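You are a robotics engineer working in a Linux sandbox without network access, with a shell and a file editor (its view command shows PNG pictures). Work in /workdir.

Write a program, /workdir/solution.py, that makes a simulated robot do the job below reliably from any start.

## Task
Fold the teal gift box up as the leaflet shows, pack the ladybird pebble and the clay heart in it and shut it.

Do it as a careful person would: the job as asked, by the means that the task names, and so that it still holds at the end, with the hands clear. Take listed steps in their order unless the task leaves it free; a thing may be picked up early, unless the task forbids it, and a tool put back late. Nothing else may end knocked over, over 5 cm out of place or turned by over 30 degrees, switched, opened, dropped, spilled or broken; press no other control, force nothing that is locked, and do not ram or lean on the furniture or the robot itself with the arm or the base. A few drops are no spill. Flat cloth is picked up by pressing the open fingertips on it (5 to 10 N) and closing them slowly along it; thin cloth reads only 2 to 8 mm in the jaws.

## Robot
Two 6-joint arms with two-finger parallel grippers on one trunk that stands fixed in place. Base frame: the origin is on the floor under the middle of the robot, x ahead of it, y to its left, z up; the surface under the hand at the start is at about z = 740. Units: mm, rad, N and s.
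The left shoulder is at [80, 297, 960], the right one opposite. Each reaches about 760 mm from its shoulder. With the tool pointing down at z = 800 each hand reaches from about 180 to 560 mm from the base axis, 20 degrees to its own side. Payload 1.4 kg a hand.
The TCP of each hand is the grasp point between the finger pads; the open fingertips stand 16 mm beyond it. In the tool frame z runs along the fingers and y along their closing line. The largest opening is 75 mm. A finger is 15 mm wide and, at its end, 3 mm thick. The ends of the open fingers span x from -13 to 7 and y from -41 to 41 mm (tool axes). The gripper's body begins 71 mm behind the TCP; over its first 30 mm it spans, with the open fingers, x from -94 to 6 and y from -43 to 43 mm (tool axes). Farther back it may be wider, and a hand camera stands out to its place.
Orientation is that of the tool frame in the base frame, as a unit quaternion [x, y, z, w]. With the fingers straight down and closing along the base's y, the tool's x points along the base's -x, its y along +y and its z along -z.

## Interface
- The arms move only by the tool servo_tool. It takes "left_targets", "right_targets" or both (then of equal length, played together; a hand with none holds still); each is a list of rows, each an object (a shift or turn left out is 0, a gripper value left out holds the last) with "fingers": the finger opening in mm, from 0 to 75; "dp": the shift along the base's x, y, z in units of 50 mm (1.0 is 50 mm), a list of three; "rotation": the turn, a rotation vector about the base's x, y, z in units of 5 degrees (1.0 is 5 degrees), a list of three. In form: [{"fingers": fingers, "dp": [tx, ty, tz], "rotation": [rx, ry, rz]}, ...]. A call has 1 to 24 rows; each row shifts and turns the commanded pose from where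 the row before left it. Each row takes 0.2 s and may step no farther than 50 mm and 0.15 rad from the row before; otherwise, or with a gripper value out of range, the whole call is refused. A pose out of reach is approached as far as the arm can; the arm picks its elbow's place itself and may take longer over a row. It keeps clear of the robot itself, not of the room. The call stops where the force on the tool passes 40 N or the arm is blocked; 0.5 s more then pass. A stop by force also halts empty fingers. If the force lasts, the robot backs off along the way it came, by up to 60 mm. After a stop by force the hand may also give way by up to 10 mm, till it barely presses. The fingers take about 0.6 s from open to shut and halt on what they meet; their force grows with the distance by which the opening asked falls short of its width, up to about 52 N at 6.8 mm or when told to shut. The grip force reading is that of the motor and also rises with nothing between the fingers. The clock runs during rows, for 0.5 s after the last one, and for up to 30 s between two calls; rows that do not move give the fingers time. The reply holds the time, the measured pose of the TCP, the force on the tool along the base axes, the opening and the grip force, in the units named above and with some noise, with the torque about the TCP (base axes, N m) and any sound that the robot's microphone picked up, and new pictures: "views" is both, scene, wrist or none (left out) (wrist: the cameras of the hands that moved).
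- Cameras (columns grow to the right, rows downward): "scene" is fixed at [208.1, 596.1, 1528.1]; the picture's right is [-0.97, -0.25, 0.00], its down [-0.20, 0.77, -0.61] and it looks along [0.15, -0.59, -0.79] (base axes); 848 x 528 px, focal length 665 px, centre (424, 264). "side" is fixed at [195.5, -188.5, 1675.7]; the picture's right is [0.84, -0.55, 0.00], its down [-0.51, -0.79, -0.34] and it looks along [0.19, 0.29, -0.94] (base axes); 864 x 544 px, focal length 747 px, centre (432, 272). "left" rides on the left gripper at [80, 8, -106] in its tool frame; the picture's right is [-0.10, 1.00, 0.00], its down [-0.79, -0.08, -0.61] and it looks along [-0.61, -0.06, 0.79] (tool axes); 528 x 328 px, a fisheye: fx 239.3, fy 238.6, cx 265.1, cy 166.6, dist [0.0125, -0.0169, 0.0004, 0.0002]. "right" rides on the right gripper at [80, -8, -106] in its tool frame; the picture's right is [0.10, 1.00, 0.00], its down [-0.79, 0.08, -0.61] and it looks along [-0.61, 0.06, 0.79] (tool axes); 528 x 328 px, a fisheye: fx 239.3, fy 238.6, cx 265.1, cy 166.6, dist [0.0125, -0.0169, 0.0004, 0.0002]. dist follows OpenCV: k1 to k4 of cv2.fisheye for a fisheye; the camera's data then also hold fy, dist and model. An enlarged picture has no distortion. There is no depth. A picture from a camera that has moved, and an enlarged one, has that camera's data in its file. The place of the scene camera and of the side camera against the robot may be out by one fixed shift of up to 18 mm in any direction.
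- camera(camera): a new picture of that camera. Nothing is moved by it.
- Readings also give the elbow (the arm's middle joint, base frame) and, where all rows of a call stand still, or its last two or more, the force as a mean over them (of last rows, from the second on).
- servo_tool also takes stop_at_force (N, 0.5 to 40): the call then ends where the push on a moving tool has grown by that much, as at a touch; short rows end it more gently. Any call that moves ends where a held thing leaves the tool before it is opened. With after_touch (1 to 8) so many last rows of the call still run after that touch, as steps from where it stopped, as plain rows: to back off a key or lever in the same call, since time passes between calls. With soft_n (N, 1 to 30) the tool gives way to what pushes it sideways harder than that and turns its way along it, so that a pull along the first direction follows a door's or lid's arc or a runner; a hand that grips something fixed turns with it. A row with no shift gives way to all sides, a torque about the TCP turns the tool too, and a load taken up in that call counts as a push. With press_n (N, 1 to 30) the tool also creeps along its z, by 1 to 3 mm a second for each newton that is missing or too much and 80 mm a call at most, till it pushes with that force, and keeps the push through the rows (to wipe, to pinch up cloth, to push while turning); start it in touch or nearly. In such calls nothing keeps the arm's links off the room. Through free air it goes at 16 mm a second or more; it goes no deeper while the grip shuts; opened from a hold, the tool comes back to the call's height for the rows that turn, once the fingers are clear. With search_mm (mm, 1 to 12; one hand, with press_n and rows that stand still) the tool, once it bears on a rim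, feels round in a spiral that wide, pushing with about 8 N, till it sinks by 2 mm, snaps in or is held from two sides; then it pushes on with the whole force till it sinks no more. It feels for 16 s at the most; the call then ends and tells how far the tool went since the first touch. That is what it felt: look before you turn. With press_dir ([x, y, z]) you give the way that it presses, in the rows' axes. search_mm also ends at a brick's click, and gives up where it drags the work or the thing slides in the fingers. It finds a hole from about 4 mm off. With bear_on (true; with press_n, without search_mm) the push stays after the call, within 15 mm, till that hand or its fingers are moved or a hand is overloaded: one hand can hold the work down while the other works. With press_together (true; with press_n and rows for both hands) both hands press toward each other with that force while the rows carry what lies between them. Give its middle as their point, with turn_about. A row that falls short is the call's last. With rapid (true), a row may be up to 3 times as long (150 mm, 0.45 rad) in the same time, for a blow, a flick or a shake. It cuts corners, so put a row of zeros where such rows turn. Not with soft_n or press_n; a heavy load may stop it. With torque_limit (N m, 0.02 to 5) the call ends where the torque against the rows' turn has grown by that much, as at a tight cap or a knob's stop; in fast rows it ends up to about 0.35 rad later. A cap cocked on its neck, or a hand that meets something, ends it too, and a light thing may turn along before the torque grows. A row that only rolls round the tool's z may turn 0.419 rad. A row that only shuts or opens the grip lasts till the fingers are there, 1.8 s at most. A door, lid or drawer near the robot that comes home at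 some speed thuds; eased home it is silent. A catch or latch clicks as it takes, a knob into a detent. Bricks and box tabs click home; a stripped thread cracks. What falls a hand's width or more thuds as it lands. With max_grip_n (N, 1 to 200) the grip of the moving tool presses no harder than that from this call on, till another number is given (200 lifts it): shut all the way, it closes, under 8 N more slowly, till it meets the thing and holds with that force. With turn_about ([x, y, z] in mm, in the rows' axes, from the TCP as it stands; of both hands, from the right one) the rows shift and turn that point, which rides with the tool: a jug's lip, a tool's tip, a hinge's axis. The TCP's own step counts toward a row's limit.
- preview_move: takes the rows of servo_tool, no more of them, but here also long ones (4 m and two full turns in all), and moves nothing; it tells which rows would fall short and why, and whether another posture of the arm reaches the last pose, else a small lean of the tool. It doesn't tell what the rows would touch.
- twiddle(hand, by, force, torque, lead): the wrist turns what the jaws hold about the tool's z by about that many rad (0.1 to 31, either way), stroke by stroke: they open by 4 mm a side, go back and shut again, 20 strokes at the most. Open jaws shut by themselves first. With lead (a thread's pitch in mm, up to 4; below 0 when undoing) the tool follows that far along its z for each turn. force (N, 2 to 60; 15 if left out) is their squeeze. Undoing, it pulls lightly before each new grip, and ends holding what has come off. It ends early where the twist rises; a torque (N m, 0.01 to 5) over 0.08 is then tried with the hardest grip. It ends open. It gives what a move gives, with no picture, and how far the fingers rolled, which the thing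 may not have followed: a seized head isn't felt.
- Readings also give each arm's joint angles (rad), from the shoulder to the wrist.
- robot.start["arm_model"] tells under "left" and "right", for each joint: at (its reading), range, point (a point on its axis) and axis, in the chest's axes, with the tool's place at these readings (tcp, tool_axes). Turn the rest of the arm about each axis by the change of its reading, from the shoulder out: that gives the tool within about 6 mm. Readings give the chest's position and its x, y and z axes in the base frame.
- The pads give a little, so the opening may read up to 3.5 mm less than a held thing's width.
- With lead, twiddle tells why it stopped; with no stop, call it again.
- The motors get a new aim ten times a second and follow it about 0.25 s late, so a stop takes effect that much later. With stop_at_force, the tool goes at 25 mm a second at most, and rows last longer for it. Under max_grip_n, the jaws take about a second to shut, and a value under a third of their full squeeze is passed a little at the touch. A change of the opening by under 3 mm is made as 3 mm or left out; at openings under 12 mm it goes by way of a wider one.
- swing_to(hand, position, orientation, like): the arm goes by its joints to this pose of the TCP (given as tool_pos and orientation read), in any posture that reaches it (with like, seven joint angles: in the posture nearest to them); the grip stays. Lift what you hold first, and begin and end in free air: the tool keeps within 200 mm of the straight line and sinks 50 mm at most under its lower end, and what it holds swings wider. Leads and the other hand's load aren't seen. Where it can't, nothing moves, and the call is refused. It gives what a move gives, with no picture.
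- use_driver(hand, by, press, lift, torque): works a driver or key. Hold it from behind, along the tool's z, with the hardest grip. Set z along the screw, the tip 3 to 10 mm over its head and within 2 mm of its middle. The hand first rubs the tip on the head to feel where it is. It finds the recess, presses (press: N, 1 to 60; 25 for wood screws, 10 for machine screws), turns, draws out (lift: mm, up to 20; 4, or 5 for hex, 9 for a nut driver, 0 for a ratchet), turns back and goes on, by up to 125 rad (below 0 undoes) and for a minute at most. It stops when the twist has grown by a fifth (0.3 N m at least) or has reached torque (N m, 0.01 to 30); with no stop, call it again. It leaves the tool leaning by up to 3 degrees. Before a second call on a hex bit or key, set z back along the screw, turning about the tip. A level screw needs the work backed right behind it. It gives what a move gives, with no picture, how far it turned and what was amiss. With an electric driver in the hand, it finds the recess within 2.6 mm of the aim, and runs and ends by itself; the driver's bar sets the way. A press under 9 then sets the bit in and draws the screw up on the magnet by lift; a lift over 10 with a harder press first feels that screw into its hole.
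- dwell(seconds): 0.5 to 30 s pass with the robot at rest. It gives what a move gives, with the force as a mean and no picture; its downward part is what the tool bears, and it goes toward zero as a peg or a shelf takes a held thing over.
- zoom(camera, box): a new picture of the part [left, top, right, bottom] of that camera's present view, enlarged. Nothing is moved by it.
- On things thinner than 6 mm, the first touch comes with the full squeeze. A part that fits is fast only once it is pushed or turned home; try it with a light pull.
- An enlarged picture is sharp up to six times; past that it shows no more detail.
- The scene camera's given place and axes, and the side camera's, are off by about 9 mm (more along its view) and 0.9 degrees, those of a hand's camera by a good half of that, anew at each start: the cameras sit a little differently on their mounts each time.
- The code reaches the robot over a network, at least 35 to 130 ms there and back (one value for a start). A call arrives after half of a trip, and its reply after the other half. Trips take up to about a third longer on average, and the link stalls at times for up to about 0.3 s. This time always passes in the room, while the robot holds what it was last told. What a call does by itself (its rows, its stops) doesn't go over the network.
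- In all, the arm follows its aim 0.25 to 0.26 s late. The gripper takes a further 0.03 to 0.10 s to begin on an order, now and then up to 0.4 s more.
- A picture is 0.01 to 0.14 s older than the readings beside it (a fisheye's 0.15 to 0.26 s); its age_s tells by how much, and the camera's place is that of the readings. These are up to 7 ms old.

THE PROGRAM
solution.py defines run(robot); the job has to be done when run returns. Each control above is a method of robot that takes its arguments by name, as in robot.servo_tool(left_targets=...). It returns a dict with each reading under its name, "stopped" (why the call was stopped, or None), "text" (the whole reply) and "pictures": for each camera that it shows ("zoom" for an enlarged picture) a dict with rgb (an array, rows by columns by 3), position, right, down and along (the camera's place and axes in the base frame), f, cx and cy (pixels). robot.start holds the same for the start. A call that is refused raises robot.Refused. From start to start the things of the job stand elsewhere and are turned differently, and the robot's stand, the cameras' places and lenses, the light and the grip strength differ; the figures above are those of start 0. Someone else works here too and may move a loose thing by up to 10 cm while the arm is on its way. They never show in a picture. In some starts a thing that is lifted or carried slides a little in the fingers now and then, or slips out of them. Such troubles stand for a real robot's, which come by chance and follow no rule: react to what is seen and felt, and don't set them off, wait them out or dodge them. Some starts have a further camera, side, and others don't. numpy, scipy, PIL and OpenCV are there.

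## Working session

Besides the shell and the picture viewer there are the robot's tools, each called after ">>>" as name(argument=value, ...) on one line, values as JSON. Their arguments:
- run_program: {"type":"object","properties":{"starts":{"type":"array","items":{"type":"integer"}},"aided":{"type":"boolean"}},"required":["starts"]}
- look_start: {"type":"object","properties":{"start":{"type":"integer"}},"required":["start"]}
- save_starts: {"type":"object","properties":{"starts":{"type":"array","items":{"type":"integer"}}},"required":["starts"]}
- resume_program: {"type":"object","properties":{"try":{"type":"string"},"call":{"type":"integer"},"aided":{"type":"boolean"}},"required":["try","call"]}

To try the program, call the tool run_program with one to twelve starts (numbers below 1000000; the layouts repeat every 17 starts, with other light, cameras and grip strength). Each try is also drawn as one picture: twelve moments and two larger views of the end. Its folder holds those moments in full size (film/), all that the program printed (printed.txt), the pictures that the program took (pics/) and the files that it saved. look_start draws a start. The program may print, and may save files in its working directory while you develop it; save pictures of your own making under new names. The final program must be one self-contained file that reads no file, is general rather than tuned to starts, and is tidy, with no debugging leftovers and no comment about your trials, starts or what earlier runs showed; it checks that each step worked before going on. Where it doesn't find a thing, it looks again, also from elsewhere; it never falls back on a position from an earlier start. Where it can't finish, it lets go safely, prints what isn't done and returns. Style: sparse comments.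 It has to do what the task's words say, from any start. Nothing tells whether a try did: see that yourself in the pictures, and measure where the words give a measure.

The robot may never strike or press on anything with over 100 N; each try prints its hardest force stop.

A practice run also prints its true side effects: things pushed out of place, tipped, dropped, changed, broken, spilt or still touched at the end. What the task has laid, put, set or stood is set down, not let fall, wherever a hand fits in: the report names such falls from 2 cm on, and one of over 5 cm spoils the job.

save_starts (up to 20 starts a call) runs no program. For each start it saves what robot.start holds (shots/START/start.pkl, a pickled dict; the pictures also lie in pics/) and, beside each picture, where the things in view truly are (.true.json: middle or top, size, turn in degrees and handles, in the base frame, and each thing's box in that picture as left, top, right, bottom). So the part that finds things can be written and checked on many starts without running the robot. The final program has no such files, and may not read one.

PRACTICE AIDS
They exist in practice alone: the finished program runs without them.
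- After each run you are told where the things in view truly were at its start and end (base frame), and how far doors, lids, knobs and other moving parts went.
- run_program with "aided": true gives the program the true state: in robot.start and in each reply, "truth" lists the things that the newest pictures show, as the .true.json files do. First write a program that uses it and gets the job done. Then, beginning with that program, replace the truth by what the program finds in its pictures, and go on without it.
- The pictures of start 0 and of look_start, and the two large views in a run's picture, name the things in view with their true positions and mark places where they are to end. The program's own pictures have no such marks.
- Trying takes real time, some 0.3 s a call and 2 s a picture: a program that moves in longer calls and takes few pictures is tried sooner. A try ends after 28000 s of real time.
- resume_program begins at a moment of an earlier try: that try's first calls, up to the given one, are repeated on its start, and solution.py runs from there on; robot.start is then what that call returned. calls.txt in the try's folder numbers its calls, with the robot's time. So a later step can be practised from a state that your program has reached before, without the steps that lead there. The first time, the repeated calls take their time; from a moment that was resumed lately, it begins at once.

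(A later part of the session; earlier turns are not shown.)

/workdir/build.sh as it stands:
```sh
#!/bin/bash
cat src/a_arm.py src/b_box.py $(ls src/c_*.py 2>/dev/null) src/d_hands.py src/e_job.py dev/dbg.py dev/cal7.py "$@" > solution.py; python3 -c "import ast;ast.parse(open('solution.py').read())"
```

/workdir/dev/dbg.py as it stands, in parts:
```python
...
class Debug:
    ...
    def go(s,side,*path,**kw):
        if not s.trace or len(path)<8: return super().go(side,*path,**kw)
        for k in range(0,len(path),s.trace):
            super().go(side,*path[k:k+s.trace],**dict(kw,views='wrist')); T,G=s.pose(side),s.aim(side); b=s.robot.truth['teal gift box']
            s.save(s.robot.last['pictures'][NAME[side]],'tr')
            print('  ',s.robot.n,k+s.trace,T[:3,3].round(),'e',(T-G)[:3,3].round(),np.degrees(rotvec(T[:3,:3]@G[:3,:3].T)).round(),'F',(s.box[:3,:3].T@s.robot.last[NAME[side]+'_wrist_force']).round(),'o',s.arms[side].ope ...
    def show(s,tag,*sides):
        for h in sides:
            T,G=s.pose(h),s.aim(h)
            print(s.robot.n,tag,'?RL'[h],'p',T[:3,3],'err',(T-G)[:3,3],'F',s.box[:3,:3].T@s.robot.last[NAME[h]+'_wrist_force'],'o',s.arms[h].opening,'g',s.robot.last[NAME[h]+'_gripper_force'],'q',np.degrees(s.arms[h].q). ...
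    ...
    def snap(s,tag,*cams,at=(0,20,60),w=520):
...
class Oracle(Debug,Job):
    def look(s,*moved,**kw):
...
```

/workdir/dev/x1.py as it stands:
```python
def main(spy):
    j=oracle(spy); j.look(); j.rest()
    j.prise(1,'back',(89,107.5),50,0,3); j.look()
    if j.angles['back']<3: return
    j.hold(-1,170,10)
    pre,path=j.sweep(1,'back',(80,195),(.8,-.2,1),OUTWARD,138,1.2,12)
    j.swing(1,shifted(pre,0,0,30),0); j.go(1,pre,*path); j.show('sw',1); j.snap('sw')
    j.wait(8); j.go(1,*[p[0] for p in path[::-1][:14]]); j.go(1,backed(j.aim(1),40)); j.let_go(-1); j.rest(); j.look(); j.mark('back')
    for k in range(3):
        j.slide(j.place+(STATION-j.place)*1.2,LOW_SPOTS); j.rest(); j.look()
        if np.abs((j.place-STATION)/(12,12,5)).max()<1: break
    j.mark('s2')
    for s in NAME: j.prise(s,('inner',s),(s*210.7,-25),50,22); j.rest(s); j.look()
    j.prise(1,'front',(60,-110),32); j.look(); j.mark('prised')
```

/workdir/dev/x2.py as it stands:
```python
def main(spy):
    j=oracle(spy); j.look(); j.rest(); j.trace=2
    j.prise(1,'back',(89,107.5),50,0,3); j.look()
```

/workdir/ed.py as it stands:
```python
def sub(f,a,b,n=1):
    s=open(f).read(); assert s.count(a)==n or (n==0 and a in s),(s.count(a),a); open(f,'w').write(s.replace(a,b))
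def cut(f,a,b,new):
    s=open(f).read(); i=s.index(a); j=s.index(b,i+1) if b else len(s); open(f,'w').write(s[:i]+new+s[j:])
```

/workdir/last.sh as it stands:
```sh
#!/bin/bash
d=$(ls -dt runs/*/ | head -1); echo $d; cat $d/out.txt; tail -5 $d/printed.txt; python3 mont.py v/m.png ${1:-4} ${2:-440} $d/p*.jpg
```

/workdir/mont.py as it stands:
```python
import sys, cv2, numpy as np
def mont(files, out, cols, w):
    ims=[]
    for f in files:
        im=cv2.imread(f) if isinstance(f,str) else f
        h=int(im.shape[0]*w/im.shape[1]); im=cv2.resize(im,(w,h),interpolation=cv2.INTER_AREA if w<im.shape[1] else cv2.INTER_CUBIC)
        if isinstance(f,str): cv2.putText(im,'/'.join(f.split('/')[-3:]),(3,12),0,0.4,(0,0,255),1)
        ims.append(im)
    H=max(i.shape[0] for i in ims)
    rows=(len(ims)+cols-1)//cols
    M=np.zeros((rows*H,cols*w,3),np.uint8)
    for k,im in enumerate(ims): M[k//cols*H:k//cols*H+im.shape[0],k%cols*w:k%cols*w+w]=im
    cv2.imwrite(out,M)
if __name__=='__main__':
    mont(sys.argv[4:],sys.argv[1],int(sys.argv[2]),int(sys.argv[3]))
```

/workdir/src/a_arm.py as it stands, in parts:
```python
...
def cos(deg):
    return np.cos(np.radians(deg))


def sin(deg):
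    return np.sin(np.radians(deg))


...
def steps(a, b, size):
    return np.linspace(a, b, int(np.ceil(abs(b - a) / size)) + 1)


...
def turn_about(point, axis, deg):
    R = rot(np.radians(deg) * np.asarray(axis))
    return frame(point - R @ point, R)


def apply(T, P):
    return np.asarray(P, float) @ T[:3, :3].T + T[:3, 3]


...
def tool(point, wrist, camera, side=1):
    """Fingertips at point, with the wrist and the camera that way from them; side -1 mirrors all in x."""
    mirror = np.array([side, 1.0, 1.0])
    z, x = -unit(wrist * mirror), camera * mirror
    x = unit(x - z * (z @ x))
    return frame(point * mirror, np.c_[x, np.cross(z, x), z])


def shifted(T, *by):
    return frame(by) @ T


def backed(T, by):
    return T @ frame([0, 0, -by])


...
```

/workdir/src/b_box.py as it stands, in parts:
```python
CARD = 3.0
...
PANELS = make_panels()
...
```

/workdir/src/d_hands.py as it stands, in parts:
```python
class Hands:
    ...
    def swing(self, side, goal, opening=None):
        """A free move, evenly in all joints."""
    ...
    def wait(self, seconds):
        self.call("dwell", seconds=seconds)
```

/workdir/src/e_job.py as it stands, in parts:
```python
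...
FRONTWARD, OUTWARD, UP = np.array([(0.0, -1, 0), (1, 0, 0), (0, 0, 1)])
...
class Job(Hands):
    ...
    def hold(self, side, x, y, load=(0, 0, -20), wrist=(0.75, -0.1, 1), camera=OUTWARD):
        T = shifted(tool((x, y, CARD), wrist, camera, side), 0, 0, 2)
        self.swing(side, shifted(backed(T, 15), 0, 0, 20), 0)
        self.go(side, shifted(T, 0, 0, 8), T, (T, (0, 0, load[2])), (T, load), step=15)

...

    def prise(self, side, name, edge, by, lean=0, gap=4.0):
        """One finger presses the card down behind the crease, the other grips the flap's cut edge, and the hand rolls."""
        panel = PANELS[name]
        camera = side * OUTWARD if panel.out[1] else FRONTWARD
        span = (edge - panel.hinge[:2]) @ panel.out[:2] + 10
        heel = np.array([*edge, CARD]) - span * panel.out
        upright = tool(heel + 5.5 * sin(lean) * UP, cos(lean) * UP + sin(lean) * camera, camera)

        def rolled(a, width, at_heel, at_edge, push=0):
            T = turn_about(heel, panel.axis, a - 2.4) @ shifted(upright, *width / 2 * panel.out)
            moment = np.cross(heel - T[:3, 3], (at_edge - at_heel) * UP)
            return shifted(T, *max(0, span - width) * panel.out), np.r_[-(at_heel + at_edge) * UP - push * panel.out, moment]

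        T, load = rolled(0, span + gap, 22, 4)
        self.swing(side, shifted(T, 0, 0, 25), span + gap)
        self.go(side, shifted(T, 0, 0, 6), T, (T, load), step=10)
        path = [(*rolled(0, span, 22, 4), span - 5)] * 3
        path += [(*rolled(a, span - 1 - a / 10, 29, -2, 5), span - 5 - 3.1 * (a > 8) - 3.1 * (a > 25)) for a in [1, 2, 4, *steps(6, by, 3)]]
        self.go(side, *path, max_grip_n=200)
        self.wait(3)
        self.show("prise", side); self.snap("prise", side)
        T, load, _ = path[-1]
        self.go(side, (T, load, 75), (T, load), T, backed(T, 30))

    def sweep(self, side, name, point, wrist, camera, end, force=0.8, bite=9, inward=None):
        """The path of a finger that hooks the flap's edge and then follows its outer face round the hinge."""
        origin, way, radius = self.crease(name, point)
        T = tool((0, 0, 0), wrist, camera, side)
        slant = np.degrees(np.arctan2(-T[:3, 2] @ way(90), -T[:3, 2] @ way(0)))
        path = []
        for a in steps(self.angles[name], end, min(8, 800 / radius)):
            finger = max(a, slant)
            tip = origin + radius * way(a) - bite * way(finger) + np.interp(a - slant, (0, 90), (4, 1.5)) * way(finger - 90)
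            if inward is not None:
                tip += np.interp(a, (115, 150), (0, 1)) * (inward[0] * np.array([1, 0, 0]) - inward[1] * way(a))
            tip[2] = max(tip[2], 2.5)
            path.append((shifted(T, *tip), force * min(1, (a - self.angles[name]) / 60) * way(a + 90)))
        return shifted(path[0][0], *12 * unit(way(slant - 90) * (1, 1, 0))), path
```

>>> run_program(starts=[7], aided=true)

```text
start 7: the program ran to its end; ended at 31 s after 27 calls; force stops 0; side effects: none; picture: runs/041_start7/film.png
truly, at the start (base frame, mm): teal gift box middle [364.0, -8.0, 741.0], turned -98.0 degrees; ladybird pebble middle [286.0, 249.0, 751.0], turned -126.0 degrees; teal gift box inside top [368.0, -8.0, 743.0], turned -98.0 degrees; clay heart middle [290.0, -398.0, 748.0], turned -104.0 degrees; teal gift box right inner wall middle [340.0, -187.0, 741.0], turned to -0.0 degrees (shut 90.0, open 0.0); teal gift box right wall top middle [345.0, -154.0, 741.0], turned to -0.0 degrees (shut 90.0, open 0.0); teal gift box right outer wall middle [349.0, -121.0, 741.0], turned to -0.0 degrees (shut 90.0, open 0.0); teal gift box right back ear middle [428.0, -118.0, 741.0], turned to 0.0 degrees (shut 90.0, open 0.0); teal gift box right lid wing middle [507.0, -122.0, 741.0], turned to 0.0 degrees (shut 90.0, open 0.0); teal gift box right front ear middle [273.0, -98.0, 741.0], turned to -0.0 degrees (shut 90.0, open 0.0); teal gift box left front ear middle [300.0, 103.0, 741.0], turned to -0.0 degrees (shut 90.0, open 0.0); teal gift box front wall middle [286.0, 3.0, 741.0], turned to 0.0 degrees (shut 90.0, open 0.0); teal gift box back wall middle [443.0, -18.0, 741.0], turned to -0.0 degrees (shut 90.0, open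 0.0); teal gift box left outer wall middle [379.0, 105.0, 741.0], turned to -0.0 degrees (shut 90.0, open 0.0); teal gift box left wall top middle [384.0, 139.0, 741.0], turned to -0.0 degrees (shut 90.0, open 0.0); teal gift box lid middle [520.0, -28.0, 741.0], turned to -0.0 degrees (shut 90.0, open 0.0)
truly, at the end (base frame, mm): teal gift box middle [360.0, -7.0, 744.0], turned -98.0 degrees; ladybird pebble middle [286.0, 249.0, 751.0], turned -126.0 degrees; teal gift box inside top [364.0, -7.0, 745.0], turned -98.0 degrees; clay heart middle [290.0, -398.0, 748.0], turned -104.0 degrees; teal gift box right outer wall middle [345.0, -120.0, 744.0], turned to 0.0 degrees (shut 90.0, open 0.0); teal gift box right back ear middle [424.0, -118.0, 742.0], turned to 1.0 degrees (shut 90.0, open 0.0); teal gift box right wall top middle [340.0, -153.0, 744.0], turned to 0.0 degrees (shut 90.0, open 0.0); teal gift box right inner wall middle [336.0, -186.0, 744.0], turned to -0.0 degrees (shut 90.0, open 0.0); teal gift box back wall middle [439.0, -17.0, 742.0], turned to 3.6 degrees (shut 90.0, open 0.0); teal gift box right front ear middle [269.0, -97.0, 748.0], turned to 0.2 degrees (shut 90.0, open 0.0); teal gift box right lid wing middle [503.0, -121.0, 742.0], turned to 0.1 degrees (shut 90.0, open 0.0); teal gift box front wall middle [282.0, 4.0, 748.0], turned to 0.1 degrees (shut 90.0, open 0.0); teal gift box lid middle [516.0, -28.0, 742.0], turned to -0.9 degrees (shut 90.0, open 0.0); teal gift box left inner wall middle [384.0, 172.0, 744.0], turned to -0.0 degrees (shut 90.0, open 0.0); teal gift box left wall top middle [380.0, 140.0, 744.0], turned to -0.0 degrees (shut 90.0, open 0.0); teal gift box left back ear middle [451.0, 83.0, 742.0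], turned to 0.0 degrees (shut 90.0, open 0.0)
truly, parts that move: teal gift box right inner wall turns from 90 (shut) to 0 (open) degrees: -0 at the start, -0 to -0 on the way, -0 at the end; teal gift box right wall top turns from 90 (shut) to 0 (open) degrees: -0 at the start, -0 to 0.1 on the way, 0 at the end; teal gift box right outer wall turns from 90 (shut) to 0 (open) degrees: -0 at the start, -0 to 0.3 on the way, 0 at the end; teal gift box right back ear turns from 90 (shut) to 0 (open) degrees: 0 at the start, 0 to 1 on the way, 1 at the end; teal gift box right lid wing turns from 90 (shut) to 0 (open) degrees: 0 at the start, 0 to 0.1 on the way, 0.1 at the end; teal gift box right front ear turns from 90 (shut) to 0 (open) degrees: -0 at the start, -0 to 0.3 on the way, 0.2 at the end; teal gift box left front ear turns from 90 (shut) to 0 (open) degrees: -0 at the start, -0 to -0 on the way, -0 at the end; teal gift box front wall turns from 90 (shut) to 0 (open) degrees: 0 at the start, 0 to 0.1 on the way, 0.1 at the end
```

```bash
cd /workdir && cat $(ls -dt runs/*/ | head -1)/out.txt
```

```text
5 t=1 look [364.0, -8.0, 741.0] -98.0 0 
   10 2 [87. 74. -2.] e [-2.  1. -4.] [ 0.  0. -0.] F [ 0.  1. 26.] o 65.8 g 13.9 [365.0, -8.0, 742.0] -97.0 
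   11 4 [88. 71. -3.] e [-1. -3. -5.] [-1.  1. -0.] F [-1.  7. 26.] o 65.8 g 13.7 [365.0, -8.0, 742.0] -97.0 
   12 6 [87. 70. -1.] e [-2. -4. -5.] [-1.  1.  0.] F [-2.  8. 25.] o 65.6 g 13.3 [365.0, -8.0, 742.0] -97.0 back=4
   13 8 [87. 70.  1.] e [-2. -4. -6.] [-1.  1. -0.] F [-1.  6. 25.] o 63.5 g 15.3 [364.0, -8.0, 742.0] -97.0 back=10
   14 10 [87. 68.  4.] e [-2. -6. -6.] [-2.  1.  0.] F [-2.  8. 25.] o 63.2 g 13.8 [364.0, -8.0, 742.0] -97.0 back=16
   15 12 [88. 66.  7.] e [-1. -7. -7.] [-2.  1.  0.] F [-2.  7. 26.] o 62.7 g 12.4 [364.0, -8.0, 742.0] -97.0 back=22
   16 14 [88. 63.  8.] e [-1. -9. -8.] [-3.  1.  0.] F [-1.  6. 26.] o 56.5 g 0.1 [361.0, -7.0, 742.0] -97.0 back=3
   17 16 [88. 61. 10.] e [ -1. -10.  -9.] [-3.  1.  1.] F [-0.  6. 27.] o 56.3 g 0.0 [361.0, -7.0, 742.0] -97.0 back=3
   18 18 [88. 59. 11.] e [ -1. -11. -11.] [-4.  1.  1.] F [-1.  5. 26.] o 56.2 g 0.1 [361.0, -7.0, 742.0] -97.0 back=3
   19 20 [88. 56. 11.] e [ -1. -12. -13.] [-4.  1.  1.] F [-1.  5. 25.] o 56.0 g 0.1 [361.0, -7.0, 742.0] -97.0 back=3
   20 22 [88. 55. 12.] e [ -1. -11. -14.] [-4.  0.  1.] F [-1.  4. 27.] o 55.8 g 0.0 [361.0, -7.0, 742.0] -97.0 back=3
21 prise R p [87.9 54.6 12.3] err [ -1.1 -11.5 -13.8] F [-1.3  3.5 27.1] o 55.8 g 0.1 q [ 51.  37. 127. -15. 127. -46.]
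22 t=27 prise [361.0, -7.0, 742.0] -97.0 0 back=3
27 t=31 look [360.0, -7.0, 744.0] -98.0 3 back=4
```

```bash
cd /workdir
python3 - <<'E'
from ed import *
f='src/e_job.py'
sub(f,"lean=0, gap=4.0):","lean=0, skew=0, gap=4.5):")
sub(f,"""
        def rolled(a, width, at_heel, at_edge, push=0):
            T = turn_about(heel, panel.axis, a - 2.4) @ shifted(upright, *width / 2 * panel.out)
""","""        square = turn_about(np.array([*edge, 0]), UP, skew)

        def rolled(a, width, at_heel, at_edge, push=0):
            T = turn_about(heel, panel.axis, a - 2.4) @ square @ shifted(upright, *width / 2 * panel.out)
""")
sub('dev/x2.py',"(89,107.5),50,0,3","(93,107.2),50,0,-5")
E
./build.sh dev/x2.py
```

```text
(no output)
```

>>> run_program(starts=[7], aided=true)

```text
start 7: the program ran to its end; ended at 32 s after 27 calls; force stops 0; side effects: gift box right side is still touched; picture: runs/042_start7/film.png
truly, at the start (base frame, mm): teal gift box middle [364.0, -8.0, 741.0], turned -98.0 degrees; ladybird pebble middle [286.0, 249.0, 751.0], turned -126.0 degrees; teal gift box inside top [368.0, -8.0, 743.0], turned -98.0 degrees; clay heart middle [290.0, -398.0, 748.0], turned -104.0 degrees; teal gift box right inner wall middle [340.0, -187.0, 741.0], turned to -0.0 degrees (shut 90.0, open 0.0); teal gift box right wall top middle [345.0, -154.0, 741.0], turned to -0.0 degrees (shut 90.0, open 0.0); teal gift box right outer wall middle [349.0, -121.0, 741.0], turned to -0.0 degrees (shut 90.0, open 0.0); teal gift box right back ear middle [428.0, -118.0, 741.0], turned to 0.0 degrees (shut 90.0, open 0.0); teal gift box right lid wing middle [507.0, -122.0, 741.0], turned to 0.0 degrees (shut 90.0, open 0.0); teal gift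 box right front ear middle [273.0, -98.0, 741.0], turned to -0.0 degrees (shut 90.0, open 0.0); teal gift box left front ear middle [300.0, 103.0, 741.0], turned to -0.0 degrees (shut 90.0, open 0.0); teal gift box front wall middle [286.0, 3.0, 741.0], turned to 0.0 degrees (shut 90.0, open 0.0); teal gift box back wall middle [443.0, -18.0, 741.0], turned to -0.0 degrees (shut 90.0, open 0.0); teal gift box left outer wall middle [379.0, 105.0, 741.0], turned to -0.0 degrees (shut 90.0, open 0.0); teal gift box left wall top middle [384.0, 139.0, 741.0], turned to -0.0 degrees (shut 90.0, open 0.0); teal gift box lid middle [520.0, -28.0, 741.0], turned to -0.0 degrees (shut 90.0, open 0.0)
truly, at the end (base frame, mm): teal gift box middle [336.0, -6.0, 746.0], turned -98.0 degrees; ladybird pebble middle [286.0, 249.0, 751.0], turned -126.0 degrees; teal gift box inside top [340.0, -7.0, 748.0], turned -98.0 degrees; clay heart middle [290.0, -398.0, 748.0], turned -104.0 degrees; teal gift box right back ear middle [400.0, -117.0, 754.0], turned to -0.4 degrees (shut 90.0, open 0.0); teal gift box right outer wall middle [321.0, -119.0, 756.0], turned to 8.4 degrees (shut 90.0, open 0.0); teal gift box right wall top middle [317.0, -152.0, 762.0], turned to 0.2 degrees (shut 90.0, open 0.0); teal gift box right lid wing middle [479.0, -120.0, 764.0], turned to 0.0 degrees (shut 90.0, open 0.0); teal gift box back wall middle [415.0, -17.0, 750.0], turned to 7.8 degrees (shut 90.0, open 0.0); teal gift box right inner wall middle [312.0, -184.0, 769.0], turned to 0.0 degrees (shut 90.0, open 0.0); teal gift box lid middle [492.0, -27.0, 759.0], turned to -1.3 degrees (shut 90.0, open 0.0); teal gift box right front ear middle [246.0, -96.0, 751.0], turned to 0.6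 degrees (shut 90.0, open 0.0); teal gift box front wall middle [258.0, 4.0, 747.0], turned to 0.1 degrees (shut 90.0, open 0.0); teal gift box left inner wall middle [361.0, 173.0, 742.0], turned to 0.3 degrees (shut 90.0, open 0.0); teal gift box tuck flap middle [565.0, -36.0, 768.0], turned to 0.0 degrees (shut 90.0, open 0.0); teal gift box left wall top middle [356.0, 140.0, 742.0], turned to 0.4 degrees (shut 90.0, open 0.0)
truly, parts that move: teal gift box right inner wall turns from 90 (shut) to 0 (open) degrees: -0 at the start, -0 to -0 on the way, 0 at the end; teal gift box right wall top turns from 90 (shut) to 0 (open) degrees: -0 at the start, -0 to 0.2 on the way, 0.2 at the end; teal gift box right outer wall turns from 90 (shut) to 0 (open) degrees: -0 at the start, -0 to 8.4 on the way, 8.4 at the end; teal gift box right back ear turns from 90 (shut) to 0 (open) degrees: 0 at the start, -0.4 to 10.6 on the way, -0.4 at the end; teal gift box right lid wing turns from 90 (shut) to 0 (open) degrees: 0 at the start, 0 to 0 on the way, 0 at the end; teal gift box right front ear turns from 90 (shut) to 0 (open) degrees: -0 at the start, -0 to 0.6 on the way, 0.6 at the end; teal gift box left front ear turns from 90 (shut) to 0 (open) degrees: -0 at the start, -0 to -0 on the way, -0 at the end; teal gift box front wall turns from 90 (shut) to 0 (open) degrees: 0 at the start, 0 to 0.1 on the way, 0.1 at the end
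```

```bash
cd /workdir && cat $(ls -dt runs/*/ | head -1)/out.txt
```

```text
5 t=1 look [364.0, -8.0, 741.0] -98.0 0 
   10 2 [89. 74. -2.] e [-1.  1. -4.] [0. 0. 0.] F [-0.  1. 25.] o 65.9 g 15.8 [366.0, -8.0, 742.0] -97.0 
   11 4 [89. 71. -3.] e [-1. -3. -5.] [-1.  0.  0.] F [-1.  6. 26.] o 65.9 g 15.3 [366.0, -8.0, 742.0] -97.0 
   12 6 [90. 71. -1.] e [-0. -3. -5.] [-1.  1.  0.] F [ 0.  7. 26.] o 65.8 g 15.5 [366.0, -8.0, 742.0] -97.0 back=4
   13 8 [89. 70.  1.] e [-1. -4. -5.] [-1.  1.  0.] F [-1.  6. 25.] o 62.7 g 14.7 [365.0, -8.0, 742.0] -97.0 back=9
   14 10 [89. 69.  4.] e [-1. -5. -6.] [-2.  1.  0.] F [-2.  7. 26.] o 62.4 g 12.9 [365.0, -8.0, 742.0] -97.0 back=14 beR=4
   15 12 [90. 66.  7.] e [-0. -7. -6.] [-2.  1.  0.] F [-1.  6. 26.] o 62.1 g 11.6 [365.0, -8.0, 742.0] -97.0 back=20 beR=5
   16 14 [90. 64.  8.] e [-0. -8. -8.] [-3.  1.  1.] F [ 1.  5. 26.] o 57.9 g 5.6 [363.0, -7.0, 742.0] -98.0 back=23 beR=10
   17 16 [90. 62. 10.] e [-0. -9. -9.] [-3.  1.  1.] F [ 0.  7. 26.] o 57.8 g 4.6 [363.0, -7.0, 742.0] -98.0 back=28 beR=11
   18 18 [90. 59. 11.] e [ -0. -10. -10.] [-3.  0.  1.] F [ 0.  4. 25.] o 55.7 g 0.2 [363.0, -7.0, 742.0] -98.0 back=7
   19 20 [90. 57. 11.] e [  0. -11. -12.] [-4.  1.  1.] F [-0.  6. 25.] o 55.5 g 0.1 [363.0, -7.0, 742.0] -98.0 back=7
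   20 22 [90. 55. 12.] e [  0. -11. -14.] [-4.  0.  1.] F [ 1.  4. 25.] o 55.4 g 0.0 [362.0, -7.0, 742.0] -98.0 back=7
21 prise R p [89.8 53.5 12.5] err [  0.1 -12.5 -13.5] F [-1.4 -2.2 33.5] o 55.4 g 0.1 q [ 51.  37. 127. -15. 127. -42.]
22 t=28 prise [361.0, -6.0, 742.0] -98.0 0 back=8
27 t=31 look [336.0, -6.0, 746.0] -98.0 3 back=8 oR=8
```

```bash
cd /workdir && python3 - <<'E'
from ed import *
f='src/e_job.py'
cut(f,'    def prise(','    def sweep(','''    def prise(self, side, name, edge, by, lean=0, skew=0, gap=4.5):
        """One finger presses the card down behind the crease, the other grips the flap's cut edge, and the hand rolls."""
        panel = PANELS[name]
        camera = side * OUTWARD if panel.out[1] else FRONTWARD
        span, edge = 75 - gap, np.array([*edge, CARD])
        square = turn_about(edge, UP, skew)
        upright = tool(edge + 5.5 * sin(lean) * UP, cos(lean) * UP + sin(lean) * camera, camera)
        heel = apply(square, edge - (span - 3) * panel.out)

        def rolled(a, middle, at_heel, at_edge, push=0):
            T = turn_about(heel, panel.axis, a - 2.4) @ square @ shifted(upright, *-middle * panel.out)
            return T, np.r_[-(at_heel + at_edge) * UP - push * panel.out, np.cross(heel - T[:3, 3], (at_edge - at_heel) * UP)]

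        T, load = rolled(0, 37.5 - gap, 20, 4)
        self.swing(side, shifted(T, 0, 0, 25), 75)
        self.go(side, shifted(T, 0, 0, 6), T, (T, load), step=10)
        path = [(*rolled(0, span / 2, 20, 4), span - 5)] * 3
        path += [(*rolled(a, span / 2 - a / 20, 26, -3, 4.5), span - 5 - 3.1 * (a > 10) - 3.1 * (a > 28)) for a in [1, 2, 4, *steps(6, by, 3)]]
        self.go(side, *path, max_grip_n=200)
        self.wait(3)
        self.show("prise", side); self.snap("prise", side)
        T, load, _ = path[-1]
        self.go(side, (T, load / 2, 75), (T, load / 4), T, shifted(backed(T, 15), 0, 0, 20))

''')
sub('dev/x1.py',"(89,107.5),50,0,3","(92,107.3),42,0,-5")
sub('dev/x1.py',"    j.hold(-1,170,10)\n","    j.hold(-1,170,10); j.look()\n")
E
./build.sh dev/x1.py
```

```text
(no output)
```

>>> run_program(starts=[7], aided=true)

```text
start 7: the program ran to its end; ended at 23 s after 17 calls; force stops 0; side effects: none; picture: runs/043_start7/film.png
truly, at the start (base frame, mm): teal gift box middle [364.0, -8.0, 741.0], turned -98.0 degrees; ladybird pebble middle [286.0, 249.0, 751.0], turned -126.0 degrees; teal gift box inside top [368.0, -8.0, 743.0], turned -98.0 degrees; clay heart middle [290.0, -398.0, 748.0], turned -104.0 degrees; teal gift box right inner wall middle [340.0, -187.0, 741.0], turned to -0.0 degrees (shut 90.0, open 0.0); teal gift box right wall top middle [345.0, -154.0, 741.0], turned to -0.0 degrees (shut 90.0, open 0.0); teal gift box right outer wall middle [349.0, -121.0, 741.0], turned to -0.0 degrees (shut 90.0, open 0.0); teal gift box right back ear middle [428.0, -118.0, 741.0], turned to 0.0 degrees (shut 90.0, open 0.0); teal gift box right lid wing middle [507.0, -122.0, 741.0], turned to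 0.0 degrees (shut 90.0, open 0.0); teal gift box right front ear middle [273.0, -98.0, 741.0], turned to -0.0 degrees (shut 90.0, open 0.0); teal gift box left front ear middle [300.0, 103.0, 741.0], turned to -0.0 degrees (shut 90.0, open 0.0); teal gift box front wall middle [286.0, 3.0, 741.0], turned to 0.0 degrees (shut 90.0, open 0.0); teal gift box back wall middle [443.0, -18.0, 741.0], turned to -0.0 degrees (shut 90.0, open 0.0); teal gift box left outer wall middle [379.0, 105.0, 741.0], turned to -0.0 degrees (shut 90.0, open 0.0); teal gift box left wall top middle [384.0, 139.0, 741.0], turned to -0.0 degrees (shut 90.0, open 0.0); teal gift box lid middle [520.0, -28.0, 741.0], turned to -0.0 degrees (shut 90.0, open 0.0)
truly, at the end (base frame, mm): teal gift box middle [364.0, -7.0, 742.0], turned -98.0 degrees; ladybird pebble middle [286.0, 249.0, 751.0], turned -126.0 degrees; teal gift box inside top [368.0, -8.0, 743.0], turned -98.0 degrees; clay heart middle [290.0, -398.0, 748.0], turned -104.0 degrees; teal gift box right back ear middle [428.0, -118.0, 742.0], turned to 0.1 degrees (shut 90.0, open 0.0); teal gift box right outer wall middle [349.0, -120.0, 742.0], turned to -0.0 degrees (shut 90.0, open 0.0); teal gift box right wall top middle [344.0, -154.0, 742.0], turned to 0.0 degrees (shut 90.0, open 0.0); teal gift box back wall middle [443.0, -18.0, 742.0], turned to 0.0 degrees (shut 90.0, open 0.0); teal gift box right inner wall middle [340.0, -187.0, 742.0], turned to 0.0 degrees (shut 90.0, open 0.0); teal gift box right lid wing middle [507.0, -121.0, 742.0], turned to -0.0 degrees (shut 90.0, open 0.0); teal gift box right front ear middle [273.0, -97.0, 742.0], turned to 0.0 degrees (shut 90.0, open 0.0); teal gift box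 lid middle [520.0, -28.0, 742.0], turned to 0.1 degrees (shut 90.0, open 0.0); teal gift box front wall middle [285.0, 3.0, 742.0], turned to -0.0 degrees (shut 90.0, open 0.0); teal gift box left inner wall middle [388.0, 172.0, 742.0], turned to -0.0 degrees (shut 90.0, open 0.0); teal gift box left wall top middle [383.0, 139.0, 742.0], turned to 0.0 degrees (shut 90.0, open 0.0); teal gift box left back ear middle [454.0, 83.0, 741.0], turned to -0.0 degrees (shut 90.0, open 0.0)
truly, parts that move: teal gift box right inner wall turns from 90 (shut) to 0 (open) degrees: -0 at the start, -0 to -0 on the way, 0 at the end; teal gift box right wall top turns from 90 (shut) to 0 (open) degrees: -0 at the start, -0 to -0 on the way, 0 at the end; teal gift box right outer wall turns from 90 (shut) to 0 (open) degrees: -0 at the start, -0 to -0 on the way, -0 at the end; teal gift box right back ear turns from 90 (shut) to 0 (open) degrees: 0 at the start, 0 to 0.1 on the way, 0.1 at the end; teal gift box right lid wing turns from 90 (shut) to 0 (open) degrees: 0 at the start, 0 to 0 on the way, -0 at the end; teal gift box right front ear turns from 90 (shut) to 0 (open) degrees: -0 at the start, -0 to -0 on the way, 0 at the end; teal gift box left front ear turns from 90 (shut) to 0 (open) degrees: -0 at the start, -0 to -0 on the way, -0 at the end; teal gift box front wall turns from 90 (shut) to 0 (open) degrees: 0 at the start, 0 to 0 on the way, -0 at the end
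```

```bash
cd /workdir && ./last.sh 5 350
```

```text
runs/043_start7/
5 t=1 look [364.0, -8.0, 741.0] -98.0 0 
11 prise R p [88.6 58.2 16.4] err [-0.6 -8.2 -8.4] F [-1.   3.9 21.4] o 60.5 g 0.0 q [ 48.  35. 122.  -4. 121. -42.]
12 t=20 prise [364.0, -7.0, 742.0] -98.0 0 
17 t=23 look [364.0, -7.0, 742.0] -98.0 0 
```

View /workdir/v/m.png

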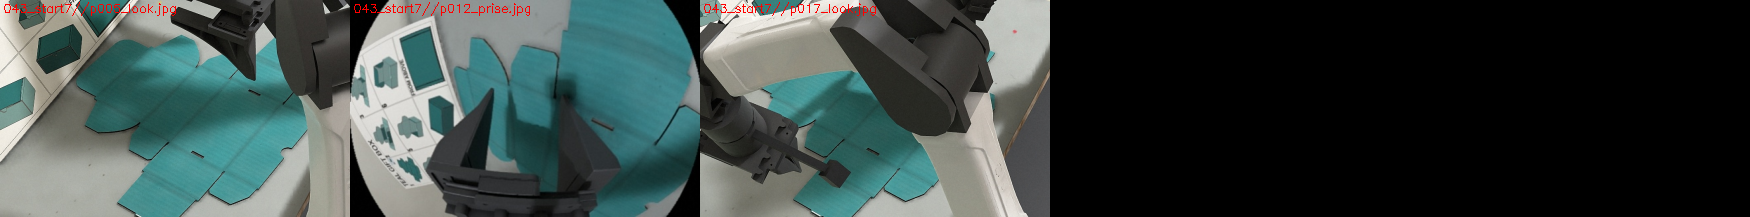

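```bash
cd /workdir && ls && wc -l src/* dev/* && cat build.sh last.sh
```

```text
build.sh
dev
ed.py
last.sh
mont.py
pics
runs
shots
solution.py
src
start0
t1.py
t2.py
t3.py
t4.py
t5.py
t6.py
t7.py
t8.py
t9.py
v
  189 src/a_arm.py
   55 src/b_box.py
  123 src/d_hands.py
  122 src/e_job.py
  138 dev/arm.py
   60 dev/base0.py
   71 dev/base1.py
    3 dev/cal15.py
    4 dev/cal7.py
   84 dev/dbg.py
   19 dev/e1.py
   24 dev/e2.py
   35 dev/e3.py
   36 dev/kin.py
   44 dev/track0.py
   12 dev/util.py
   14 dev/x1.py
    3 dev/x2.py
 1036 total
#!/bin/bash
cat src/a_arm.py src/b_box.py $(ls src/c_*.py 2>/dev/null) src/d_hands.py src/e_job.py dev/dbg.py dev/cal7.py "$@" > solution.py; python3 -c "import ast;ast.parse(open('solution.py').read())"
#!/bin/bash
d=$(ls -dt runs/*/ | head -1); echo $d; cat $d/out.txt; tail -5 $d/printed.txt; python3 mont.py v/m.png ${1:-4} ${2:-440} $d/p*.jpg
```

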